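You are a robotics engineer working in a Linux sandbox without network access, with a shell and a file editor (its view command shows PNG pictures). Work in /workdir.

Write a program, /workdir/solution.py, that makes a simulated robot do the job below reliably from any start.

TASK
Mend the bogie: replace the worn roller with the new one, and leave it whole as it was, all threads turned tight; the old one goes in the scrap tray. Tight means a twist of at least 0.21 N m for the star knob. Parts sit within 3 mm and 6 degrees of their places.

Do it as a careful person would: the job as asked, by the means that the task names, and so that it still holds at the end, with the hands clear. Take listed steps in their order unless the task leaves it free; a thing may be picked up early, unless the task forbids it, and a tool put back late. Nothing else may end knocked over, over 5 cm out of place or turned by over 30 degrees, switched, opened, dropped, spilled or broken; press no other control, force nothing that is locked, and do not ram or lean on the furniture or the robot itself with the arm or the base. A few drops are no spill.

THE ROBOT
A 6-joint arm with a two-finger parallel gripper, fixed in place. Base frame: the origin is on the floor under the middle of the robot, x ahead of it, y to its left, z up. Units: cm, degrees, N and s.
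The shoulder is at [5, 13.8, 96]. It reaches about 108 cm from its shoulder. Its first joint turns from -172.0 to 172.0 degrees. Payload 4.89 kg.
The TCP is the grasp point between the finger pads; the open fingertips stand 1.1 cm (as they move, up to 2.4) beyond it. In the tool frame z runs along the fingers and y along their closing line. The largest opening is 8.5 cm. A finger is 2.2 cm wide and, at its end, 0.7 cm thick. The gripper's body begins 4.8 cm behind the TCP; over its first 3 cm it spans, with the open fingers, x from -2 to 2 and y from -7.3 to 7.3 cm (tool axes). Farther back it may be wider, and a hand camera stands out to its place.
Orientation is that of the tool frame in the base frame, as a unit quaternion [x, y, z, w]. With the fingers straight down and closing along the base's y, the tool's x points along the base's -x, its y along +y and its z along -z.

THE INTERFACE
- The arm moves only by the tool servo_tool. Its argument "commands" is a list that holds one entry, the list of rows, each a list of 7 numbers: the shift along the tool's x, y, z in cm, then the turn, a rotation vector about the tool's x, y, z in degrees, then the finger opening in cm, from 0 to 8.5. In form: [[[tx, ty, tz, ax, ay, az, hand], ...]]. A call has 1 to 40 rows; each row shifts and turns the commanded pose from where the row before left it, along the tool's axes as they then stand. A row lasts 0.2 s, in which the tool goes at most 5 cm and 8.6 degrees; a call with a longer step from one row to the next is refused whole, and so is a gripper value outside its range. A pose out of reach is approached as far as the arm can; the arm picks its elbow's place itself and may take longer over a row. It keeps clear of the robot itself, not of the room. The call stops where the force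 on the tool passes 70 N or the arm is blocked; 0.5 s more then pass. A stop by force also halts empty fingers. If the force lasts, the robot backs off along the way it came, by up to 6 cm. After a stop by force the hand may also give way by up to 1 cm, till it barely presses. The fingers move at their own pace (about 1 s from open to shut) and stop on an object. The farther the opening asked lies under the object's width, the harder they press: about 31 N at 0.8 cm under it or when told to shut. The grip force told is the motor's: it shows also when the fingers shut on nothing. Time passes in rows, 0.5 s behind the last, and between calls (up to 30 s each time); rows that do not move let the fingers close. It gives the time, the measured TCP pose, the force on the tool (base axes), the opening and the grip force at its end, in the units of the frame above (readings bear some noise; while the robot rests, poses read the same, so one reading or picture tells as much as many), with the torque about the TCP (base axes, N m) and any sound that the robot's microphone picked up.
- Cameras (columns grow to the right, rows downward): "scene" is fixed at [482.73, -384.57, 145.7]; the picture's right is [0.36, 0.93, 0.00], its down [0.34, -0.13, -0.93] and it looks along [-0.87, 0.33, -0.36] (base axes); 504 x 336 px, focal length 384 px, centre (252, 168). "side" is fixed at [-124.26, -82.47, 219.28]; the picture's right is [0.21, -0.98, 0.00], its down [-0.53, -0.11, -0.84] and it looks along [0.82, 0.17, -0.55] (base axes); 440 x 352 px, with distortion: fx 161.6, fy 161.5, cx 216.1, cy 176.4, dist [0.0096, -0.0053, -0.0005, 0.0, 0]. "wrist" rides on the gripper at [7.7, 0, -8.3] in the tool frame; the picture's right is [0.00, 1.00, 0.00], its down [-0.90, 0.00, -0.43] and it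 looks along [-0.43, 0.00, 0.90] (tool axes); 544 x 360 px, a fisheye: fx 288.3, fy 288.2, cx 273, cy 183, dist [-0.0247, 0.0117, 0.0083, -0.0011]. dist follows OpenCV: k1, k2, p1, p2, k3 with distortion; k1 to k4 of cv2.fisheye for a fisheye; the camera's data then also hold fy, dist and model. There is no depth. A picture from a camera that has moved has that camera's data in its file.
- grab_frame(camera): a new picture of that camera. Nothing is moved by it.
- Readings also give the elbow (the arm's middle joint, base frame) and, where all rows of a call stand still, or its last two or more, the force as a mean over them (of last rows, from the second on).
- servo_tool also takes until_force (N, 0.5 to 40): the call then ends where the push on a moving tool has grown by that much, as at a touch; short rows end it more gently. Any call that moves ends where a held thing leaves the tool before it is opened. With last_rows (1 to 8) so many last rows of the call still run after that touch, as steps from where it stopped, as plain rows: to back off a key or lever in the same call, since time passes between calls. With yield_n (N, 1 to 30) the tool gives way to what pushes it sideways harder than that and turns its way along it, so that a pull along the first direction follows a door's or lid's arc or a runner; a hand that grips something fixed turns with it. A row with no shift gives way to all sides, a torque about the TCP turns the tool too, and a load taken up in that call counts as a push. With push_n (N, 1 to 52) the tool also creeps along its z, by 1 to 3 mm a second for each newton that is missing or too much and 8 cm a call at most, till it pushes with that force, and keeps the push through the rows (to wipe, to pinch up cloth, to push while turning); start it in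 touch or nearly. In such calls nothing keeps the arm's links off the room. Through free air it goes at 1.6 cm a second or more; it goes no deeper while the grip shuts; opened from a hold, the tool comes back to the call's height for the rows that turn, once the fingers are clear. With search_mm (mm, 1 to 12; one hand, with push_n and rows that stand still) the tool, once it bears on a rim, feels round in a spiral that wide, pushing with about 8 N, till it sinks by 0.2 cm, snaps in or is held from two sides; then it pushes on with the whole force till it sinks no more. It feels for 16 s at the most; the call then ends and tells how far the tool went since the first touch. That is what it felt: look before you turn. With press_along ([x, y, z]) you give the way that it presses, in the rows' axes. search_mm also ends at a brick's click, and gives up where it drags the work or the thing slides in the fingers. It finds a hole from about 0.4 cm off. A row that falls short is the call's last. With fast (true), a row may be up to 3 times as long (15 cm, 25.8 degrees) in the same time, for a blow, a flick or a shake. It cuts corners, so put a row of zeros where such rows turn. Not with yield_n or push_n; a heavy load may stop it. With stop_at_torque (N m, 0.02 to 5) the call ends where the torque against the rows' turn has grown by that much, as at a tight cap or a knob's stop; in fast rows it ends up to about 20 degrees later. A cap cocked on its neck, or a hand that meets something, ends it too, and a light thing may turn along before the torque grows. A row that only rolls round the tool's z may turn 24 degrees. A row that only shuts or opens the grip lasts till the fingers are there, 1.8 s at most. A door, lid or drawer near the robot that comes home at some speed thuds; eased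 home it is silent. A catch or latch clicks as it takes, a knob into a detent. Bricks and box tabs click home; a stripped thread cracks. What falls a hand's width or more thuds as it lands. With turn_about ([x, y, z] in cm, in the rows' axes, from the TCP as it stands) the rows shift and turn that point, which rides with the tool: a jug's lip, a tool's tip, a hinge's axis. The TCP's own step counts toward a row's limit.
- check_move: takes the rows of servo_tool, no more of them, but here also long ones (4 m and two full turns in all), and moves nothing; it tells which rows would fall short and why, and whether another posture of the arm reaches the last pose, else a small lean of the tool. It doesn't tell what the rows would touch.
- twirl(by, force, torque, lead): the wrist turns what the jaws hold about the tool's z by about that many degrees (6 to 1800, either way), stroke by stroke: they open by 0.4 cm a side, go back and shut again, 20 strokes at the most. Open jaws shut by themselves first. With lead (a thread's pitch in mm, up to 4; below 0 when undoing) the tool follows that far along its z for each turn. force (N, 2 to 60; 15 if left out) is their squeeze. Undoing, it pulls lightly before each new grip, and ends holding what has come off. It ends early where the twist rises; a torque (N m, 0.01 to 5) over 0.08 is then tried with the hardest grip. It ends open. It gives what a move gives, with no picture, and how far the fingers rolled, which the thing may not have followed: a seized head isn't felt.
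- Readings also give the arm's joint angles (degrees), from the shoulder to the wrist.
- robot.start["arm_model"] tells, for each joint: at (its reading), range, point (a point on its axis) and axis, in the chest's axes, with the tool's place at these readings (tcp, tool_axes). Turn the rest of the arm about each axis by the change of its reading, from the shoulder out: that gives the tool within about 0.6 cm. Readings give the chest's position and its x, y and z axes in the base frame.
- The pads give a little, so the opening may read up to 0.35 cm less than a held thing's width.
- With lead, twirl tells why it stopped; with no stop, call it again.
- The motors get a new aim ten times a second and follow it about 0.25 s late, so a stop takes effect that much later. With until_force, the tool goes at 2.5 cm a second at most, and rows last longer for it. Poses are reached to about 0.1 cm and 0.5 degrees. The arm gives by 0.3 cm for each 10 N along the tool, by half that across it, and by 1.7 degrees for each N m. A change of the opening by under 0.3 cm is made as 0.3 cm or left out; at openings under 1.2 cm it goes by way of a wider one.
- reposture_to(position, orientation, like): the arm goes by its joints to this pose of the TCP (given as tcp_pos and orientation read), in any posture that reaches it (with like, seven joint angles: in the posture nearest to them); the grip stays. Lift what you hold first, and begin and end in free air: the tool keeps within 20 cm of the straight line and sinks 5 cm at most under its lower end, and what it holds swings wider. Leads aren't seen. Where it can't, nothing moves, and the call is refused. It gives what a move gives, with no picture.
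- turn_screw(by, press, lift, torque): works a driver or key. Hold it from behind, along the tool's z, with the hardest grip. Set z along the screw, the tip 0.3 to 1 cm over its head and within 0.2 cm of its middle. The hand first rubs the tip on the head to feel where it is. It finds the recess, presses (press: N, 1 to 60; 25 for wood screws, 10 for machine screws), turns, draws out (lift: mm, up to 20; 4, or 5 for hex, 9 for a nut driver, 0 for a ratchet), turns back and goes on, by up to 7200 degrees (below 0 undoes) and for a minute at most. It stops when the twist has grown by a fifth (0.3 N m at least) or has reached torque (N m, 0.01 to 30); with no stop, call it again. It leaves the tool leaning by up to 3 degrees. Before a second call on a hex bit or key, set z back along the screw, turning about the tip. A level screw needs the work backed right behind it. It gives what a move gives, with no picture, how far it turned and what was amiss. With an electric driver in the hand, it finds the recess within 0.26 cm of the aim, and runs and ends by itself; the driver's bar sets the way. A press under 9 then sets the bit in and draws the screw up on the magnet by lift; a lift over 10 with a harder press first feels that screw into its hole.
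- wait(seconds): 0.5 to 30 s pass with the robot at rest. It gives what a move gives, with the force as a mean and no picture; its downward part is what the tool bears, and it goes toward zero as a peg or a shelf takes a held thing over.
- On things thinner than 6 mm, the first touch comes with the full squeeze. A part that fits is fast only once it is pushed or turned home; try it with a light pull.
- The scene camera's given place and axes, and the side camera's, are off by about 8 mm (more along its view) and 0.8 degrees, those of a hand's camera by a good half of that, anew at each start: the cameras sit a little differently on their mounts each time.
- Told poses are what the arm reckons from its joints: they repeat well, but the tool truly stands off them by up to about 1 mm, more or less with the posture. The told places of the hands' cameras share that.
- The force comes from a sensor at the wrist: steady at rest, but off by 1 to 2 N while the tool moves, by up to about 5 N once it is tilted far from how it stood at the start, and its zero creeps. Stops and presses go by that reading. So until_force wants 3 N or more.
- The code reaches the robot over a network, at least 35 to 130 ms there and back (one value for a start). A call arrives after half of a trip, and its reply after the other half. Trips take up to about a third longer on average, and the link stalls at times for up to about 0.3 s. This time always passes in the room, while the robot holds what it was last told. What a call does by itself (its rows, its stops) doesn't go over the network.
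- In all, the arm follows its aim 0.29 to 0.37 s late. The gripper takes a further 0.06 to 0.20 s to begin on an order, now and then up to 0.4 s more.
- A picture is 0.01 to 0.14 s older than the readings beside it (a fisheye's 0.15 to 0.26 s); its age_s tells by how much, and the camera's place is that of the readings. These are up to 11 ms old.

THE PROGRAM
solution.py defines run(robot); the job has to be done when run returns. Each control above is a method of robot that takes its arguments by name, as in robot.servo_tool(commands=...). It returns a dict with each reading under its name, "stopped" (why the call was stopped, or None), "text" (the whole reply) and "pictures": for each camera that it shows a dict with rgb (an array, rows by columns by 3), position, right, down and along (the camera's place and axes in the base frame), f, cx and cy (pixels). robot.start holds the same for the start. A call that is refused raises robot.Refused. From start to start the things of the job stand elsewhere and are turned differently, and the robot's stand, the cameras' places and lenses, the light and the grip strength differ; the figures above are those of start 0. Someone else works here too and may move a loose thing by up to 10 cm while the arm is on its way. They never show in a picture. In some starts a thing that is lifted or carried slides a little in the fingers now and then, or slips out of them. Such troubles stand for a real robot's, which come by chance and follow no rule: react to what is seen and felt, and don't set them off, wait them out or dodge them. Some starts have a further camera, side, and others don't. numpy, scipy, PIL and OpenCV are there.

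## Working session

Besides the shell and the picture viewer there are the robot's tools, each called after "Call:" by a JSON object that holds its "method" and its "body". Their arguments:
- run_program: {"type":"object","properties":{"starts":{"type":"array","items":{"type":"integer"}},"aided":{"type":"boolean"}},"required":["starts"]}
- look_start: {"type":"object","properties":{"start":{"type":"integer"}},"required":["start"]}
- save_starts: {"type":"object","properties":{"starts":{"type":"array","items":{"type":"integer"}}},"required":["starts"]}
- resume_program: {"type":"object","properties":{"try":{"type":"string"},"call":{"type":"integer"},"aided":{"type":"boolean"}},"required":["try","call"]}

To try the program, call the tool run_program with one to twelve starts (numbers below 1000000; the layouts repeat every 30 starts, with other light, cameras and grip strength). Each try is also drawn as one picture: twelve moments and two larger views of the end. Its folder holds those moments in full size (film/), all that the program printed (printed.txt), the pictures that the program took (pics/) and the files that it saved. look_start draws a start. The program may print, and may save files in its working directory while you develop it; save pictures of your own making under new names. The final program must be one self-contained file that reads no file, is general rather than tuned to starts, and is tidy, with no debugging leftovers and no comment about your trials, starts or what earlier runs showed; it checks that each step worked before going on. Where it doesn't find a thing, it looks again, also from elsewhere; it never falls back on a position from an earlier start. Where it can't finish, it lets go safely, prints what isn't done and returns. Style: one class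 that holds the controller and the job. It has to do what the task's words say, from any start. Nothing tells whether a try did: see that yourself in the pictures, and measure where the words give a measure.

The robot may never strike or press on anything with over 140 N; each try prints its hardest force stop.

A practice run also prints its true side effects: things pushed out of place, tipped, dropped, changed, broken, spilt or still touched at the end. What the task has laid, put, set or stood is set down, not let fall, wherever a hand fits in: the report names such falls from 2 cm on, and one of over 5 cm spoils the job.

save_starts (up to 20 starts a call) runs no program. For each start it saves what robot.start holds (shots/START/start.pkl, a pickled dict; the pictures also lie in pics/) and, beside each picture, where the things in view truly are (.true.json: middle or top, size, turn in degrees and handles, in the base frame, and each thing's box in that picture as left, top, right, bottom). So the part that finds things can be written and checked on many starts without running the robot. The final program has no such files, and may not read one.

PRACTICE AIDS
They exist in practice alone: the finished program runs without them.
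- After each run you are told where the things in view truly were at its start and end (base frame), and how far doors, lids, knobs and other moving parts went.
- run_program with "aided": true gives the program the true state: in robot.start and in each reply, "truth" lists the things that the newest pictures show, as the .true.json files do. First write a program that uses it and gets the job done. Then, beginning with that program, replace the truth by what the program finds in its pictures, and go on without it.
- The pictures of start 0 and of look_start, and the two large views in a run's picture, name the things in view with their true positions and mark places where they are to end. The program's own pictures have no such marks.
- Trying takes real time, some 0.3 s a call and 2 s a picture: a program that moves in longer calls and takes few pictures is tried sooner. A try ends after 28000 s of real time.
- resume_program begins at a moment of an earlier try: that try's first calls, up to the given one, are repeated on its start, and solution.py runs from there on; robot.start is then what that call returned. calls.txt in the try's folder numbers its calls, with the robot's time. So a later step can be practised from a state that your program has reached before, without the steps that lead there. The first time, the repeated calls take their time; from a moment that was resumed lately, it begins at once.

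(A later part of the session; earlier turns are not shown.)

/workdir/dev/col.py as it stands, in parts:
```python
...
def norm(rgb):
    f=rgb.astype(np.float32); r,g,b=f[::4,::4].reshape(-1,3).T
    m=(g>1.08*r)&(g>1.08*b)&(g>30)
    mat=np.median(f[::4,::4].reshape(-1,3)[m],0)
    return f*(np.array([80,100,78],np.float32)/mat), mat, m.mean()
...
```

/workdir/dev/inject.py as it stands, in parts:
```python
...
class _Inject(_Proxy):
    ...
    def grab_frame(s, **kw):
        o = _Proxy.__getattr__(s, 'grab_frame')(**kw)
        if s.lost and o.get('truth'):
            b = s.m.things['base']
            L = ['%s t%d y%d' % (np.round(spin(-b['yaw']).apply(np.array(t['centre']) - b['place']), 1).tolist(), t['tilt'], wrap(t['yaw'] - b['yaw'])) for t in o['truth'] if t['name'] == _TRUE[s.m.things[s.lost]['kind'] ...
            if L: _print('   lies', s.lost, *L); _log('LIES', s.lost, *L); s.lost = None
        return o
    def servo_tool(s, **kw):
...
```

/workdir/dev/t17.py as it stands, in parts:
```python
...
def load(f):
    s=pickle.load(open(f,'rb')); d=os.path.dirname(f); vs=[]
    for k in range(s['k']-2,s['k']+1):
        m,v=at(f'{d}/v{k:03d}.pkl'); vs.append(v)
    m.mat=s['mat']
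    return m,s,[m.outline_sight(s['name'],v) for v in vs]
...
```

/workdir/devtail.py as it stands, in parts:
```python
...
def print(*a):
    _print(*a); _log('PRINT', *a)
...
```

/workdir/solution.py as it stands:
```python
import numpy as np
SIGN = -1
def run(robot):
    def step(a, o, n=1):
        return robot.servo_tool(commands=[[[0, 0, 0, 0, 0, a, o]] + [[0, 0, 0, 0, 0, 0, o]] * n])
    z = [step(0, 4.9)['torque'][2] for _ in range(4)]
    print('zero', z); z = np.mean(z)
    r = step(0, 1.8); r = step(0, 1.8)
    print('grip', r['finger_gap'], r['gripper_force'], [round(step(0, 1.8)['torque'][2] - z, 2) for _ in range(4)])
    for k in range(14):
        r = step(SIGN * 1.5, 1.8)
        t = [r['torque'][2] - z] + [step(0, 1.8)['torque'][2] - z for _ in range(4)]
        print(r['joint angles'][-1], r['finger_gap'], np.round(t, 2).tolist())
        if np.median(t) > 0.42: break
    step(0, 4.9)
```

```bash
cd /workdir && cat > dev/exp_twist2.py <<'EOF'
import numpy as np
def run(robot):
    def step(a, o, n=0):
        return robot.servo_tool(commands=[[[0, 0, 0, 0, 0, a, o]] + [[0, 0, 0, 0, 0, 0, o]] * n])
    def knob(r):
        p = np.array(r['tcp_pos'][:2])
        ts = [t for t in robot.grab_frame(camera='wrist')['truth'] if t['name'] == 'star knob']
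        t = min(ts, key=lambda t: np.linalg.norm(t['centre'][:2] - p))
        return t['yaw']
    r = step(0, 4.9, 1); z = r['torque'][2]; print('knob', knob(r), 'j6', r['joint angles'][-1])
    step(0, 1.8); r = step(0, 1.8); j0 = r['joint angles'][-1]
    print('gap', r['finger_gap'], 'knob', knob(r))
    for a, n in PLAN:
        out = []
        for k in range(n):
            r = step(a, 1.8); out.append('%.0f:%.2f' % (r['joint angles'][-1] - j0, r['torque'][2] - z))
        print(a, ' '.join(out), 'gap', r['finger_gap'], 'knob', knob(r))
    step(0, 4.9)
EOF
(cat dev/exp_twist2.py; echo "PLAN = [(-3, 15), (3, 15), (-3, 15), (3, 15), (-3, 15), (5, 9), (-5, 9)]") > solution.py
```

```text
(no output)
```

Call:
{"method": "resume_program", "body": {"try": "028_start119", "call": 28, "aided": true}}

```text
start 119: the program ran to its end; ended at 142 s after 106 calls; force stops 0; side effects: none; picture: runs/030_start119/film.png
truly, at the start (base frame, cm): bogie base middle [23.6, 64.5, 78.1], turned -54.0 degrees; roller middle [20.9, 68.2, 77.8], turned -54.0 degrees; roller middle [46.8, 59.8, 75.5], turned 43.0 degrees; bridge plate middle [23.6, 64.5, 80.9], turned -54.0 degrees; star knob middle [20.9, 68.2, 82.1], turned -54.0 degrees; star knob middle [26.4, 60.8, 82.1], turned -54.0 degrees; worn roller middle [26.4, 60.8, 77.8], turned -54.0 degrees; scrap top [65.0, 62.2, 74.4], turned 3.0 degrees; leaflet middle [33.6, 89.5, 87.3], turned 6.0 degrees
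truly, at the end (base frame, cm): bogie base middle [23.6, 64.5, 78.1], turned -54.0 degrees; roller middle [20.9, 68.2, 77.8], turned -54.0 degrees; roller middle [46.8, 59.8, 75.5], turned 43.0 degrees; bridge plate middle [23.6, 64.5, 80.9], turned -54.0 degrees; star knob middle [20.9, 68.2, 82.1], turned -9.0 degrees; star knob middle [26.4, 60.8, 82.1], turned -54.0 degrees; worn roller middle [26.4, 60.8, 77.8], turned -54.0 degrees; leaflet middle [33.6, 89.5, 87.3], turned 6.0 degrees; oil can middle [-15.0, 94.7, 83.3], turned 15.0 degrees
knob -54.0 j6 165.1
gap 3.17 knob -54.0
-3 -3:-0.08 -6:-0.05 -9:-0.05 -12:-0.04 -15:-0.04 -18:-0.02 -21:-0.05 -24:-0.04 -27:-0.03 -30:-0.03 -33:-0.05 -36:-0.04 -39:-0.03 -42:-0.03 -45:-0.04 gap 3.17 knob -9.0
3 -42:0.02 -39:0.03 -36:0.03 -33:0.04 -30:0.01 -27:0.03 -24:0.03 -21:0.02 -18:-0.03 -15:0.02 -12:0.03 -9:0.04 -6:0.05 -3:0.08 0:0.09 gap 3.17 knob -54.0
-3 -3:-0.07 -6:-0.06 -9:-0.06 -12:-0.04 -15:-0.05 -18:-0.03 -21:-0.05 -24:-0.04 -27:-0.05 -30:-0.04 -33:-0.04 -36:-0.04 -39:-0.04 -42:-0.03 -45:-0.04 gap 3.17 knob -9.0
3 -42:0.03 -39:0.03 -36:0.03 -33:0.03 -30:0.02 -27:0.03 -24:0.04 -21:0.05 -18:0.02 -15:0.03 -12:0.02 -9:0.04 -6:0.06 -3:0.06 -0:0.08 gap 3.17 knob -53.0
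-3 -3:-0.08 -6:-0.06 -9:-0.05 -12:-0.03 -15:-0.05 -18:-0.04 -21:-0.04 -24:-0.04 -27:-0.04 -30:-0.04 -33:-0.04 -36:0.03 -39:-0.03 -42:-0.04 -45:-0.05 gap 3.17 knob -9.0
5 -40:0.02 -35:0.03 -30:0.02 -25:0.02 -20:0.03 -15:0.03 -10:0.03 -5:0.06 -0:0.09 gap 3.17 knob -53.0
-5 -5:-0.07 -10:-0.05 -15:-0.04 -20:-0.03 -25:-0.03 -30:-0.05 -35:-0.05 -40:-0.05 -45:-0.04 gap 3.17 knob -9.0
```

```bash
cd /workdir && (cat dev/exp_twist2.py; echo "PLAN = [(3, 6), (-3, 9), (3, 11), (-3, 11), (3, 13), (-3, 13), (1.5, 26), (-3, 13)]") > solution.py
```

```text
(no output)
```

Call:
{"method": "resume_program", "body": {"try": "028_start119", "call": 28, "aided": true}}

```text
start 119: the program ran to its end; ended at 151 s after 116 calls; force stops 0; side effects: none; picture: runs/031_start119/film.png
truly, at the start (base frame, cm): bogie base middle [23.6, 64.5, 78.1], turned -54.0 degrees; roller middle [20.9, 68.2, 77.8], turned -54.0 degrees; roller middle [46.8, 59.8, 75.5], turned 43.0 degrees; bridge plate middle [23.6, 64.5, 80.9], turned -54.0 degrees; star knob middle [20.9, 68.2, 82.1], turned -54.0 degrees; star knob middle [26.4, 60.8, 82.1], turned -54.0 degrees; worn roller middle [26.4, 60.8, 77.8], turned -54.0 degrees; scrap top [65.0, 62.2, 74.4], turned 3.0 degrees; leaflet middle [33.6, 89.5, 87.3], turned 6.0 degrees
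truly, at the end (base frame, cm): bogie base middle [24.3, 64.2, 78.1], turned -55.0 degrees; roller middle [21.6, 68.0, 77.8], turned -55.0 degrees; roller middle [46.8, 59.8, 75.5], turned 43.0 degrees; bridge plate middle [24.3, 64.2, 80.9], turned -55.0 degrees; star knob middle [21.6, 68.0, 82.1], turned -25.0 degrees; star knob middle [26.9, 60.5, 82.1], turned -55.0 degrees; worn roller middle [26.9, 60.5, 77.8], turned -55.0 degrees; scrap top [65.0, 62.2, 74.4], turned 3.0 degrees; leaflet middle [33.6, 89.5, 87.3], turned 6.0 degrees; oil can middle [-15.0, 94.7, 83.3], turned 15.0 degrees; scrap tray middle [65.0, 62.2, 75.6], turned 3.0 degrees
knob -54.0 j6 165.1
gap 3.17 knob -54.0
3 3:0.09 6:0.12 9:0.18 10:0.12 10:0.13 10:-0.01 gap 3.17 knob -64.0
-3 8:-0.15 5:-0.09 2:-0.08 -1:-0.08 -4:-0.08 -8:-0.06 -11:-0.03 -14:-0.04 -16:-0.04 gap 3.17 knob -37.0
3 -14:0.03 -11:0.03 -8:0.05 -5:0.06 -2:0.08 1:0.08 4:0.13 7:0.14 10:0.19 10:0.02 10:0.10 gap 3.17 knob -64.0
-3 8:-0.15 5:-0.12 2:-0.09 -1:-0.07 -4:-0.06 -7:-0.05 -10:-0.06 -14:-0.04 -16:-0.04 -20:-0.03 -23:-0.04 gap 3.17 knob -31.0
3 -20:0.00 -17:0.03 -14:0.03 -10:0.02 -8:0.04 -5:0.03 -2:0.08 1:0.10 4:0.11 7:0.13 10:0.18 10:0.04 10:0.02 gap 3.17 knob -64.0
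-3 8:-0.11 5:-0.10 2:-0.10 -2:-0.08 -4:-0.05 -7:-0.06 -10:-0.03 -14:-0.03 -16:-0.04 -19:-0.04 -22:-0.03 -26:-0.05 -28:-0.02 gap 3.17 knob -26.0
1.5 -27:0.02 -26:0.02 -24:0.03 -23:0.03 -21:0.02 -20:0.02 -18:0.03 -17:0.02 -15:0.03 -14:0.02 -12:0.03 -11:0.03 -9:0.03 -8:0.03 -6:0.06 -5:0.04 -3:0.06 -2:0.06 -0:0.06 1:0.07 3:0.09 4:0.08 6:0.13 7:0.09 8:0.16 10:0.17 gap 3.17 knob -64.0
-3 8:-0.12 4:-0.11 1:-0.08 -1:-0.09 -4:-0.06 -8:-0.06 -10:-0.06 -14:-0.03 -16:-0.05 -20:-0.04 -23:-0.05 -25:-0.04 -28:-0.05 gap 3.17 knob -25.0
```

```bash
cd /workdir && (sed 's/    r = step(0, 4.9, 1); z/    robot.servo_tool(commands=[[[0, 0, 0, 0, 0, -20, 4.9]] * 6])\n    r = step(0, 4.9, 1); z/' dev/exp_twist2.py; echo "PLAN = [(3, 7), (-3, 11), (3, 13), (-3, 13), (3, 14), (-3, 14), (5, 9), (-1.5, 20)]") > solution.py
```

```text
(no output)
```

Call:
{"method": "resume_program", "body": {"try": "028_start119", "call": 28, "aided": true}}

```text
start 119: the program ran to its end; ended at 151 s after 116 calls; force stops 0; side effects: none; picture: runs/032_start119/film.png
truly, at the start (base frame, cm): bogie base middle [23.6, 64.5, 78.1], turned -54.0 degrees; roller middle [20.9, 68.2, 77.8], turned -54.0 degrees; roller middle [46.8, 59.8, 75.5], turned 43.0 degrees; bridge plate middle [23.6, 64.5, 80.9], turned -54.0 degrees; star knob middle [20.9, 68.2, 82.1], turned -54.0 degrees; star knob middle [26.4, 60.8, 82.1], turned -54.0 degrees; worn roller middle [26.4, 60.8, 77.8], turned -54.0 degrees; scrap top [65.0, 62.2, 74.4], turned 3.0 degrees; leaflet middle [33.6, 89.5, 87.3], turned 6.0 degrees
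truly, at the end (base frame, cm): bogie base middle [23.6, 64.5, 78.1], turned -53.0 degrees; roller middle [20.9, 68.2, 77.8], turned -53.0 degrees; roller middle [46.8, 59.8, 75.5], turned 43.0 degrees; bridge plate middle [23.6, 64.5, 80.9], turned -53.0 degrees; star knob middle [20.9, 68.2, 82.1], turned -59.0 degrees; star knob middle [26.3, 60.8, 82.1], turned -53.0 degrees; worn roller middle [26.3, 60.8, 77.8], turned -53.0 degrees; leaflet middle [33.6, 89.5, 87.3], turned 6.0 degrees; oil can middle [-15.0, 94.7, 83.3], turned 15.0 degrees
knob -54.0 j6 45.2
gap 3.17 knob -54.0
3 3:0.09 6:0.12 9:0.14 11:0.21 14:0.23 17:0.33 20:0.35 gap 3.17 knob -74.0
-3 19:-0.29 16:-0.28 12:-0.19 9:-0.15 6:-0.12 3:-0.10 0:-0.09 -3:-0.09 -6:-0.06 -9:-0.05 -12:-0.04 gap 3.17 knob -42.0
3 -9:0.04 -6:0.05 -3:0.05 0:0.09 3:0.09 6:0.12 9:0.11 12:0.13 14:0.21 18:0.28 20:0.40 23:0.47 26:0.43 gap 3.17 knob -78.0
-3 25:-0.35 22:-0.34 19:-0.33 16:-0.18 13:-0.15 10:-0.18 6:-0.13 3:-0.10 0:-0.10 -3:-0.07 -6:-0.06 -9:-0.05 -12:-0.04 gap 3.17 knob -43.0
3 -9:0.04 -6:0.05 -3:0.06 -0:0.08 3:0.10 6:0.10 9:0.20 12:0.16 15:0.27 17:0.33 20:0.33 23:0.42 26:0.45 29:0.58 gap 3.17 knob -81.0
-3 28:-0.33 25:-0.47 22:-0.33 18:-0.27 16:-0.31 12:-0.21 10:-0.17 6:-0.14 3:-0.07 0:-0.05 -3:-0.09 -6:-0.07 -9:-0.07 -12:-0.04 gap 3.17 knob -43.0
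5 -7:0.05 -2:0.08 3:0.10 8:0.15 13:0.16 17:0.30 22:0.44 27:0.52 32:0.59 gap 3.2 knob -83.0
-1.5 32:-0.15 31:-0.30 29:-0.40 28:-0.43 26:-0.42 25:-0.38 23:-0.48 22:-0.36 20:-0.27 18:-0.29 17:-0.34 16:-0.26 14:-0.28 13:-0.28 11:-0.23 10:-0.17 8:-0.08 6:-0.11 5:-0.08 3:-0.13 gap 3.17 knob -59.0
```

```bash
cd /workdir && (cat dev/exp_twist2.py; echo "PLAN = [(-3, 12), (3, 15), (-3, 15), (3, 15), (-3, 15)]") > solution.py
```

```text
(no output)
```

Call:
{"method": "resume_program", "body": {"try": "028_start119", "call": 237, "aided": true}}

```text
start 119: the program ran to its end; ended at 652 s after 83 calls; force stops 0; side effects: none; picture: runs/033_start119/film.png
truly, at the start (base frame, cm): bogie base middle [23.6, 64.5, 78.1], turned -54.0 degrees; roller middle [20.9, 68.2, 77.8], turned -54.0 degrees; roller middle [46.8, 59.8, 75.5], turned 43.0 degrees; bridge plate middle [23.6, 64.5, 80.9], turned -54.0 degrees; star knob middle [20.9, 68.2, 82.1], turned -54.0 degrees; star knob middle [26.4, 60.8, 82.1], turned -54.0 degrees; worn roller middle [26.4, 60.8, 77.8], turned -54.0 degrees; scrap top [65.0, 62.2, 74.4], turned 3.0 degrees; leaflet middle [33.6, 89.5, 87.3], turned 6.0 degrees
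truly, at the end (base frame, cm): bogie base middle [23.6, 64.5, 78.1], turned -54.0 degrees; roller middle [20.9, 68.2, 77.8], turned -54.0 degrees; roller middle [26.4, 60.8, 77.8], turned 127.0 degrees; bridge plate middle [23.6, 64.5, 80.9], turned -54.0 degrees; star knob middle [20.9, 68.2, 82.1], turned -11.0 degrees; star knob middle [26.3, 60.8, 82.1], turned 136.0 degrees; worn roller middle [64.8, 61.7, 75.9], turned -90.0 degrees; scrap top [65.0, 62.2, 74.4], turned 3.0 degrees; leaflet middle [33.6, 89.5, 87.3], turned 6.0 degrees; oil can middle [-15.0, 94.7, 83.3], turned 15.0 degrees
knob -46.0 j6 37.8
gap 3.17 knob -46.0
-3 -2:-0.25 -5:-0.22 -8:-0.17 -11:-0.14 -15:-0.06 -17:-0.08 -21:-0.06 -24:-0.05 -26:-0.04 -30:-0.03 -33:-0.03 -36:-0.04 gap 3.17 knob -10.0
3 -33:0.03 -30:0.04 -27:0.05 -24:0.06 -21:0.08 -18:0.08 -15:0.11 -12:0.09 -9:0.18 -6:0.23 -3:0.19 -0:0.37 2:0.40 6:0.45 8:0.52 gap 3.17 knob -53.0
-3 7:-0.40 4:-0.35 1:-0.35 -2:-0.30 -5:-0.19 -8:-0.14 -12:-0.06 -14:-0.09 -18:-0.09 -21:-0.06 -24:-0.05 -27:-0.04 -30:-0.03 -32:-0.04 -36:-0.03 gap 3.17 knob -11.0
3 -33:0.04 -30:0.03 -27:0.04 -24:0.06 -21:0.07 -18:0.09 -15:0.12 -12:0.11 -9:0.15 -6:0.19 -3:0.27 -0:0.30 2:0.42 6:0.47 8:0.49 gap 3.17 knob -53.0
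-3 7:-0.40 4:-0.43 1:-0.34 -2:-0.26 -5:-0.15 -8:-0.20 -11:-0.13 -14:-0.10 -18:-0.05 -21:-0.05 -24:-0.06 -27:-0.05 -30:-0.04 -33:-0.04 -36:-0.02 gap 3.17 knob -11.0
```

Call:
{"method": "resume_program", "body": {"try": "028_start114", "call": 237, "aided": true}}

```text
start 114: the program ran to its end; ended at 678 s after 83 calls; force stops 0; side effects: none; picture: runs/034_start114/film.png
truly, at the start (base frame, cm): bogie base middle [25.0, 64.7, 78.1], turned -8.0 degrees; roller middle [20.5, 65.4, 77.8], turned -8.0 degrees; roller middle [12.3, 50.8, 75.5], turned -175.0 degrees; bridge plate middle [25.0, 64.7, 80.9], turned -8.0 degrees; star knob middle [20.5, 65.4, 82.1], turned -8.0 degrees; star knob middle [29.6, 64.1, 82.1], turned -8.0 degrees; worn roller middle [29.6, 64.1, 77.8], turned -8.0 degrees; scrap top [60.0, 62.2, 74.4], turned 3.0 degrees
truly, at the end (base frame, cm): bogie base middle [25.0, 64.8, 78.1], turned -8.0 degrees; roller middle [20.5, 65.4, 77.8], turned -8.0 degrees; roller middle [29.5, 64.2, 77.8], turned -49.0 degrees; bridge plate middle [25.1, 64.8, 80.9], turned -8.0 degrees; star knob middle [20.5, 65.4, 82.1], turned -38.0 degrees; star knob middle [29.6, 64.1, 82.1], turned -47.0 degrees; worn roller middle [60.0, 61.8, 75.9], turned -85.0 degrees; scrap top [60.0, 62.2, 74.4], turned 3.0 degrees; leaflet middle [24.4, 90.9, 87.3], turned -3.0 degrees; scrap tray middle [60.0, 62.2, 75.6], turned 3.0 degrees
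knob -71.0 j6 34.1
gap 3.16 knob -71.0
-3 -3:-0.30 -6:-0.21 -9:-0.17 -12:-0.16 -15:-0.15 -18:-0.11 -21:-0.07 -24:-0.06 -27:-0.04 -30:-0.04 -33:-0.03 -36:-0.05 gap 3.16 knob -36.0
3 -33:0.03 -30:0.04 -27:0.05 -24:0.07 -21:0.08 -18:0.09 -15:0.11 -12:0.08 -9:0.19 -7:0.21 -4:0.28 -0:0.35 2:0.43 5:0.47 8:0.56 gap 3.16 knob -79.0
-3 7:-0.42 4:-0.44 1:-0.41 -2:-0.30 -6:-0.32 -8:-0.22 -12:-0.17 -15:-0.12 -18:-0.11 -21:-0.12 -24:0.01 -27:-0.07 -30:-0.05 -33:-0.06 -36:-0.04 gap 3.16 knob -38.0
3 -33:0.04 -30:0.04 -27:0.04 -24:0.05 -21:0.09 -18:0.11 -15:0.02 -12:0.18 -9:0.18 -7:0.21 -4:0.27 -1:0.40 2:0.41 5:0.46 8:0.57 gap 3.16 knob -79.0
-3 7:-0.39 4:-0.47 0:-0.35 -2:-0.35 -5:-0.30 -9:-0.25 -12:-0.17 -15:-0.15 -18:-0.05 -21:-0.10 -24:-0.08 -27:-0.07 -30:-0.04 -33:-0.05 -36:-0.04 gap 3.16 knob -38.0
```

```bash
cd /workdir && cp main.py solution.py && cmp solution.py runs/028_start112/solution.py
```

```text
(no output)
```

Call:
{"method": "run_program", "body": {"starts": [124,125,126,127,128,129,130,131,132,133,134,135], "aided": false}}

```text
start 124: the program ran to its end; ended at 555 s after 227 calls; force stops 0; side effects: none; picture: runs/035_start124/film.png
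truly, at the start (base frame, cm): bogie base middle [33.6, 44.1, 78.1], turned -29.0 degrees; roller middle [29.6, 46.3, 77.8], turned -29.0 degrees; roller middle [19.5, 60.5, 75.5], turned -134.0 degrees; bridge plate middle [33.6, 44.1, 80.9], turned -29.0 degrees; star knob middle [29.6, 46.3, 82.1], turned -29.0 degrees; star knob middle [37.6, 41.8, 82.1], turned -29.0 degrees; worn roller middle [37.6, 41.8, 77.8], turned -29.0 degrees; scrap top [60.0, 57.2, 74.4], turned 3.0 degrees; scrap tray middle [60.0, 57.2, 75.6], turned 3.0 degrees
truly, at the end (base frame, cm): bogie base middle [33.5, 44.1, 78.1], turned -29.0 degrees; roller middle [29.5, 46.3, 77.8], turned -29.0 degrees; roller middle [37.6, 41.8, 77.8], turned -26.0 degrees; bridge plate middle [33.5, 44.2, 80.9], turned -29.0 degrees; star knob middle [29.5, 46.3, 82.1], turned -75.0 degrees; star knob middle [37.6, 41.9, 82.1], turned -40.0 degrees; worn roller middle [59.6, 57.0, 75.9], turned -84.0 degrees; scrap top [60.0, 57.2, 74.4], turned 3.0 degrees; scrap tray middle [60.0, 57.2, 75.6], turned 3.0 degrees; leaflet middle [26.5, 86.4, 87.3], turned 8.0 degrees
second knob: turned with 0.35 N m
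first knob: turned with 0.33 N m
The bogie is mended.

start 125: the program ran to its end; ended at 567 s after 224 calls; force stops 0; side effects: none; picture: runs/035_start125/film.png
truly, at the start (base frame, cm): bogie base middle [18.7, 50.2, 78.1], turned -7.0 degrees; roller middle [14.1, 50.8, 77.8], turned -7.0 degrees; roller middle [0.7, 53.7, 75.5], turned 170.0 degrees; bridge plate middle [18.7, 50.2, 80.9], turned -7.0 degrees; star knob middle [14.1, 50.8, 82.1], turned -7.0 degrees; star knob middle [23.2, 49.7, 82.1], turned -7.0 degrees; worn roller middle [23.2, 49.7, 77.8], turned -7.0 degrees; scrap top [55.0, 57.2, 74.4], turned 3.0 degrees; oil can middle [-25.0, 89.7, 83.3], turned 15.0 degrees
truly, at the end (base frame, cm): bogie base middle [18.6, 50.2, 78.1], turned -7.0 degrees; roller middle [14.1, 50.8, 77.8], turned -7.0 degrees; roller middle [23.2, 49.7, 77.8], turned -63.0 degrees; bridge plate middle [18.6, 50.3, 80.9], turned -7.0 degrees; star knob middle [14.1, 50.8, 82.1], turned -45.0 degrees; star knob middle [23.2, 49.6, 82.1], turned -32.0 degrees; scrap top [55.0, 57.2, 74.4], turned 3.0 degrees; leaflet middle [29.8, 84.3, 87.3], turned -15.0 degrees
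second knob: turned with 0.43 N m
first knob: turned with 0.40 N m
The bogie is mended.

start 126: the program ran to its end; ended at 676 s after 291 calls; force stops 0; side effects: none; picture: runs/035_start126/film.png
truly, at the start (base frame, cm): bogie base middle [18.9, 67.5, 78.1], turned 27.0 degrees; roller middle [14.8, 65.5, 77.8], turned 27.0 degrees; roller middle [36.5, 65.7, 75.5], turned 140.0 degrees; bridge plate middle [18.9, 67.5, 80.9], turned 27.0 degrees; star knob middle [14.8, 65.5, 82.1], turned 27.0 degrees; star knob middle [23.0, 69.6, 82.1], turned 27.0 degrees; worn roller middle [23.0, 69.6, 77.8], turned 27.0 degrees; scrap top [60.0, 67.2, 74.4], turned 3.0 degrees
truly, at the end (base frame, cm): bogie base middle [18.8, 67.6, 78.1], turned 27.0 degrees; roller middle [14.7, 65.5, 77.8], turned 27.0 degrees; roller middle [22.9, 69.7, 77.8], turned -119.0 degrees; bridge plate middle [18.8, 67.6, 80.9], turned 27.0 degrees; star knob middle [14.7, 65.5, 82.1], turned -159.0 degrees; star knob middle [22.9, 69.7, 82.1], turned -13.0 degrees; scrap top [60.0, 67.2, 74.4], turned 3.0 degrees; leaflet middle [41.7, 89.8, 87.3], turned 3.0 degrees
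new roller: it slipped out of the fingers
plate: it slipped out of the fingers
plate: it slipped out of the fingers
second knob: turned with 0.34 N m
first knob: turned with 0.33 N m
The bogie is mended.

start 127: the program ran to its end; ended at 573 s after 245 calls; force stops 0; side effects: none; picture: runs/035_start127/film.png
truly, at the start (base frame, cm): bogie base middle [40.8, 55.4, 78.1], turned -49.0 degrees; roller middle [37.7, 58.8, 77.8], turned -49.0 degrees; roller middle [19.7, 63.3, 75.5], turned 128.0 degrees; bridge plate middle [40.8, 55.4, 80.9], turned -49.0 degrees; star knob middle [37.7, 58.8, 82.1], turned -49.0 degrees; star knob middle [43.8, 51.9, 82.1], turned -49.0 degrees; worn roller middle [43.8, 51.9, 77.8], turned -49.0 degrees; scrap top [60.0, 62.2, 74.4], turned 3.0 degrees
truly, at the end (base frame, cm): bogie base middle [40.7, 55.3, 78.1], turned -49.0 degrees; roller middle [37.7, 58.8, 77.8], turned -49.0 degrees; roller middle [43.8, 51.8, 77.8], turned -151.0 degrees; bridge plate middle [40.8, 55.3, 80.9], turned -49.0 degrees; star knob middle [37.7, 58.7, 82.1], turned -128.0 degrees; star knob middle [43.8, 51.8, 82.1], turned 143.0 degrees; worn roller middle [59.7, 61.7, 75.9], turned -90.0 degrees; scrap top [60.0, 62.2, 74.4], turned 3.0 degrees; scrap tray middle [60.0, 62.2, 75.6], turned 3.0 degrees; leaflet middle [26.0, 91.3, 87.3], turned -9.0 degrees
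new roller: it has shifted in the fingers
second knob: turned with 0.33 N m
first knob: turned with 0.35 N m
The bogie is mended.

start 128: the program ran to its end; ended at 560 s after 228 calls; force stops 0; side effects: none; picture: runs/035_start128/film.png
truly, at the start (base frame, cm): bogie base middle [3.7, 72.3, 78.1], turned -39.0 degrees; roller middle [0.2, 75.2, 77.8], turned -39.0 degrees; roller middle [46.5, 59.2, 75.5], turned 173.0 degrees; bridge plate middle [3.7, 72.3, 80.9], turned -39.0 degrees; star knob middle [0.2, 75.2, 82.1], turned -39.0 degrees; star knob middle [7.3, 69.3, 82.1], turned -39.0 degrees; worn roller middle [7.3, 69.3, 77.8], turned -39.0 degrees; scrap top [60.0, 72.2, 74.4], turned 3.0 degrees
truly, at the end (base frame, cm): bogie base middle [3.8, 72.2, 78.1], turned -39.0 degrees; roller middle [0.2, 75.1, 77.8], turned -39.0 degrees; roller middle [7.3, 69.3, 77.8], turned -98.0 degrees; bridge plate middle [3.8, 72.2, 80.9], turned -39.0 degrees; star knob middle [0.2, 75.1, 82.1], turned -84.0 degrees; star knob middle [7.3, 69.3, 82.1], turned 161.0 degrees; worn roller middle [58.8, 70.8, 75.9], turned -85.0 degrees; scrap top [60.0, 72.2, 74.4], turned 3.0 degrees; oil can middle [-20.0, 104.7, 83.3], turned 15.0 degrees; leaflet middle [28.2, 100.2, 87.3], turned -6.0 degrees
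second knob: turned with 0.31 N m
first knob: turned with 0.31 N m
The bogie is mended.

start 129: the program ran to its end; ended at 635 s after 246 calls; force stops 0; side effects: none; picture: runs/035_start129/film.png
truly, at the start (base frame, cm): bogie base middle [34.8, 62.0, 78.1], turned 5.0 degrees; roller middle [30.2, 61.7, 77.8], turned 5.0 degrees; roller middle [2.3, 68.6, 75.5], turned 35.0 degrees; bridge plate middle [34.8, 62.0, 80.9], turned 5.0 degrees; star knob middle [30.2, 61.7, 82.1], turned 5.0 degrees; star knob middle [39.4, 62.4, 82.1], turned 5.0 degrees; worn roller middle [39.4, 62.4, 77.8], turned 5.0 degrees; scrap top [60.0, 67.2, 74.4], turned 3.0 degrees
truly, at the end (base frame, cm): bogie base middle [34.9, 62.0, 78.1], turned 5.0 degrees; roller middle [30.3, 61.6, 77.8], turned 4.0 degrees; roller middle [39.5, 62.4, 77.8], turned 172.0 degrees; bridge plate middle [34.9, 62.0, 80.9], turned 4.0 degrees; star knob middle [30.3, 61.6, 82.1], turned -59.0 degrees; star knob middle [39.5, 62.4, 82.1], turned -33.0 degrees; worn roller middle [59.8, 67.1, 75.9], turned -95.0 degrees; scrap top [60.0, 67.2, 74.4], turned 3.0 degrees; leaflet middle [28.2, 96.7, 87.3], turned 10.0 degrees; scrap tray middle [60.0, 67.2, 75.6], turned 3.0 degrees
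plate: the fingers did not close on it
second knob: turned with 0.32 N m
first knob: turned with 0.41 N m
The bogie is mended.

start 130: the program ran to its end; ended at 590 s after 249 calls; force stops 0; side effects: none; picture: runs/035_start130/film.png
truly, at the start (base frame, cm): bogie base middle [48.0, 60.3, 78.1], turned -58.0 degrees; roller middle [45.6, 64.2, 77.8], turned -58.0 degrees; roller middle [15.1, 65.7, 75.5], turned -178.0 degrees; bridge plate middle [48.0, 60.3, 80.9], turned -58.0 degrees; star knob middle [45.6, 64.2, 82.1], turned -58.0 degrees; star knob middle [50.4, 56.4, 82.1], turned -58.0 degrees; worn roller middle [50.4, 56.4, 77.8], turned -58.0 degrees; scrap top [70.0, 62.2, 74.4], turned 3.0 degrees
truly, at the end (base frame, cm): bogie base middle [48.1, 60.4, 78.1], turned -58.0 degrees; roller middle [45.6, 64.3, 77.8], turned -58.0 degrees; roller middle [50.4, 56.5, 77.8], turned -100.0 degrees; bridge plate middle [48.1, 60.4, 80.9], turned -58.0 degrees; star knob middle [45.6, 64.3, 82.1], turned -101.0 degrees; star knob middle [50.5, 56.5, 82.1], turned 138.0 degrees; worn roller middle [68.9, 60.8, 75.9], turned -90.0 degrees; scrap top [70.0, 62.2, 74.4], turned 3.0 degrees; leaflet middle [48.2, 92.6, 87.3], turned -12.0 degrees; scrap tray middle [70.0, 62.2, 75.6], turned 3.0 degrees
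plate: it slipped out of the fingers
spacer: it slipped out of the fingers
second knob: turned with 0.33 N m
first knob: turned with 0.35 N m
The bogie is mended.

start 131: the program ran to its end; ended at 549 s after 223 calls; force stops 0; side effects: none; picture: runs/035_start131/film.png
truly, at the start (base frame, cm): bogie base middle [48.6, 57.3, 78.1], turned -77.0 degrees; roller middle [47.6, 61.8, 77.8], turned -77.0 degrees; roller middle [29.4, 64.1, 75.5], turned 74.0 degrees; bridge plate middle [48.6, 57.3, 80.9], turned -77.0 degrees; star knob middle [47.6, 61.8, 82.1], turned -77.0 degrees; star knob middle [49.6, 52.8, 82.1], turned -77.0 degrees; worn roller middle [49.6, 52.8, 77.8], turned -77.0 degrees; scrap top [70.0, 57.2, 74.4], turned 3.0 degrees
truly, at the end (base frame, cm): bogie base middle [48.6, 57.3, 78.1], turned -77.0 degrees; roller middle [47.6, 61.8, 77.8], turned -77.0 degrees; roller middle [49.6, 52.8, 77.8], turned 137.0 degrees; bridge plate middle [48.6, 57.3, 80.9], turned -77.0 degrees; star knob middle [47.6, 61.8, 82.1], turned -127.0 degrees; star knob middle [49.6, 52.8, 82.1], turned 127.0 degrees; worn roller middle [69.7, 57.1, 75.9], turned -90.0 degrees; scrap top [70.0, 57.2, 74.4], turned 3.0 degrees; leaflet middle [42.8, 85.9, 87.3], turned -10.0 degrees; scrap tray middle [70.0, 57.2, 75.6], turned 3.0 degrees
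second knob: turned with 0.31 N m
first knob: turned with 0.36 N m
The bogie is mended.

start 132: the program ran to its end; ended at 558 s after 234 calls; force stops 0; side effects: none; picture: runs/035_start132/film.png
truly, at the start (base frame, cm): bogie base middle [30.7, 53.9, 78.1], turned -29.0 degrees; roller middle [26.6, 56.2, 77.8], turned -29.0 degrees; roller middle [9.2, 51.3, 75.5], turned -78.0 degrees; bridge plate middle [30.7, 53.9, 80.9], turned -29.0 degrees; star knob middle [26.6, 56.2, 82.1], turned -29.0 degrees; star knob middle [34.7, 51.7, 82.1], turned -29.0 degrees; worn roller middle [34.7, 51.7, 77.8], turned -29.0 degrees; scrap top [65.0, 57.2, 74.4], turned 3.0 degrees
truly, at the end (base frame, cm): bogie base middle [30.7, 54.0, 78.1], turned -29.0 degrees; roller middle [26.6, 56.2, 77.8], turned -29.0 degrees; roller middle [34.7, 51.8, 77.8], turned 32.0 degrees; bridge plate middle [30.7, 53.9, 80.9], turned -29.0 degrees; star knob middle [26.6, 56.2, 82.1], turned -72.0 degrees; star knob middle [34.7, 51.8, 82.1], turned -72.0 degrees; worn roller middle [64.8, 57.1, 75.9], turned -95.0 degrees; scrap top [65.0, 57.2, 74.4], turned 3.0 degrees; leaflet middle [29.1, 85.1, 87.3], turned -3.0 degrees
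second knob: it slipped out of the fingers
second knob: turned with 0.32 N m
first knob: turned with 0.39 N m
The bogie is mended.

start 133: the program ran to its end; ended at 545 s after 222 calls; force stops 0; side effects: none; picture: runs/035_start133/film.png
truly, at the start (base frame, cm): bogie base middle [27.5, 73.1, 78.1], turned -11.0 degrees; roller middle [23.0, 74.0, 77.8], turned -11.0 degrees; roller middle [1.1, 58.4, 75.5], turned -6.0 degrees; bridge plate middle [27.5, 73.1, 80.9], turned -11.0 degrees; star knob middle [23.0, 74.0, 82.1], turned -11.0 degrees; star knob middle [32.0, 72.3, 82.1], turned -11.0 degrees; worn roller middle [32.0, 72.3, 77.8], turned -11.0 degrees; scrap top [55.0, 67.2, 74.4], turned 3.0 degrees
truly, at the end (base frame, cm): bogie base middle [27.4, 73.1, 78.1], turned -11.0 degrees; roller middle [22.9, 74.0, 77.8], turned -11.0 degrees; roller middle [32.0, 72.3, 77.8], turned 111.0 degrees; bridge plate middle [27.4, 73.2, 80.9], turned -11.0 degrees; star knob middle [22.9, 74.0, 82.1], turned -69.0 degrees; star knob middle [32.0, 72.3, 82.1], turned -24.0 degrees; worn roller middle [54.8, 67.2, 75.9], turned -90.0 degrees; scrap top [55.0, 67.2, 74.4], turned 3.0 degrees; leaflet middle [20.3, 95.7, 87.3], turned 12.0 degrees; scrap tray middle [55.0, 67.2, 75.6], turned 3.0 degrees
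second knob: turned with 0.37 N m
first knob: turned with 0.39 N m
The bogie is mended.

start 134: the program ran to its end; ended at 547 s after 229 calls; force stops 0; side effects: none; picture: runs/035_start134/film.png
truly, at the start (base frame, cm): bogie base middle [37.3, 48.4, 78.1], turned 16.0 degrees; roller middle [32.9, 47.2, 77.8], turned 16.0 degrees; roller middle [43.8, 72.5, 75.5], turned -47.0 degrees; bridge plate middle [37.3, 48.4, 80.9], turned 16.0 degrees; star knob middle [32.9, 47.2, 82.1], turned 16.0 degrees; star knob middle [41.8, 49.6, 82.1], turned 16.0 degrees; worn roller middle [41.8, 49.6, 77.8], turned 16.0 degrees; scrap top [70.0, 57.2, 74.4], turned 3.0 degrees
truly, at the end (base frame, cm): bogie base middle [37.3, 48.4, 78.1], turned 16.0 degrees; roller middle [32.9, 47.1, 77.8], turned 16.0 degrees; roller middle [41.8, 49.6, 77.8], turned 110.0 degrees; bridge plate middle [37.3, 48.4, 80.9], turned 16.0 degrees; star knob middle [32.9, 47.1, 82.1], turned -48.0 degrees; star knob middle [41.8, 49.6, 82.1], turned -43.0 degrees; worn roller middle [69.6, 57.0, 75.9], turned -90.0 degrees; scrap top [70.0, 57.2, 74.4], turned 3.0 degrees
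second knob: turned with 0.33 N m
first knob: turned with 0.37 N m
The bogie is mended.

start 135: the program ran to its end; ended at 574 s after 240 calls; force stops 0; side effects: none; picture: runs/035_start135/film.png
truly, at the start (base frame, cm): bogie base middle [37.8, 70.2, 78.1], turned 60.0 degrees; roller middle [35.5, 66.2, 77.8], turned 60.0 degrees; roller middle [15.6, 52.9, 75.5], turned 41.0 degrees; bridge plate middle [37.8, 70.2, 80.9], turned 60.0 degrees; star knob middle [35.5, 66.2, 82.1], turned 60.0 degrees; worn roller middle [40.1, 74.2, 77.8], turned 60.0 degrees
truly, at the end (base frame, cm): bogie base middle [37.8, 70.1, 78.1], turned 60.0 degrees; roller middle [35.5, 66.1, 77.8], turned 60.0 degrees; roller middle [40.1, 74.1, 77.8], turned -114.0 degrees; bridge plate middle [37.9, 70.1, 80.9], turned 60.0 degrees; star knob middle [35.5, 66.1, 82.1], turned -9.0 degrees; star knob middle [40.1, 74.1, 82.1], turned -29.0 degrees; worn roller middle [68.5, 70.9, 75.9], turned -102.0 degrees; scrap top [70.0, 72.2, 74.4], turned 3.0 degrees; leaflet middle [41.0, 95.5, 87.3], turned -8.0 degrees; scrap tray middle [70.0, 72.2, 75.6], turned 3.0 degrees
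spacer: it slipped out of the fingers
second knob: turned with 0.31 N m
first knob: turned with 0.35 N m
The bogie is mended.
```

```bash
cd /workdir && cat > dev/endcheck.py <<'EOF'
"""Montage per try: tray after the release, spacer at its seat, end view. Two tries a row."""
import sys, glob, json, numpy as np
from PIL import Image, ImageDraw
runs = sorted(glob.glob(f'runs/{sys.argv[1]}_*'))
W, H = 240, 170
m = Image.new('RGB', (W * 6, H * ((len(runs) + 1) // 2)))
for n, run in enumerate(runs):
    pics = [(j.replace('.json', '.png'), np.array(json.load(open(j))['position'])) for j in sorted(glob.glob(f'{run}/pics/*_wrist.json'))]
    z = np.array([p[1][2] for p in pics])
    tray = [i for i in range(len(z)) if 108 < z[i] < 111 and i > 12]
    def red(i):
        a = np.asarray(Image.open(pics[i][0]).convert('RGB'), float)[60:220, 180:360]
        return np.mean((a[..., 0] > 2 * a[..., 1]) & (a[..., 0] > 70))
    tray = max(tray, key=red) if tray else 0
    sp = [i for i in range(tray, len(z)) if 89.9 < z[i] < 90.75]
    idx = [tray, sp[-1] if sp else 0]
    tiles = [Image.open(pics[i][0]).convert('RGB') for i in idx]
    tiles = [tiles[0].crop((120, 30, 420, 242)), tiles[1].crop((122, 130, 422, 342)), Image.open(f'{run}/film.png').convert('RGB').crop((700, 620, 1220, 988))]
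    for k, t in enumerate(tiles): m.paste(t.resize((W, H)), (W * (3 * (n % 2) + k), H * (n // 2)))
    ImageDraw.Draw(m).text((3 * W * (n % 2) + 4, H * (n // 2) + 4), run[5:] + ' ' + ' '.join(pics[i][0].split('/')[-1][:3] for i in idx), fill='white')
m.save('pics/end.png')
EOF
python3 dev/endcheck.py 035
```

```text
(no output)
```

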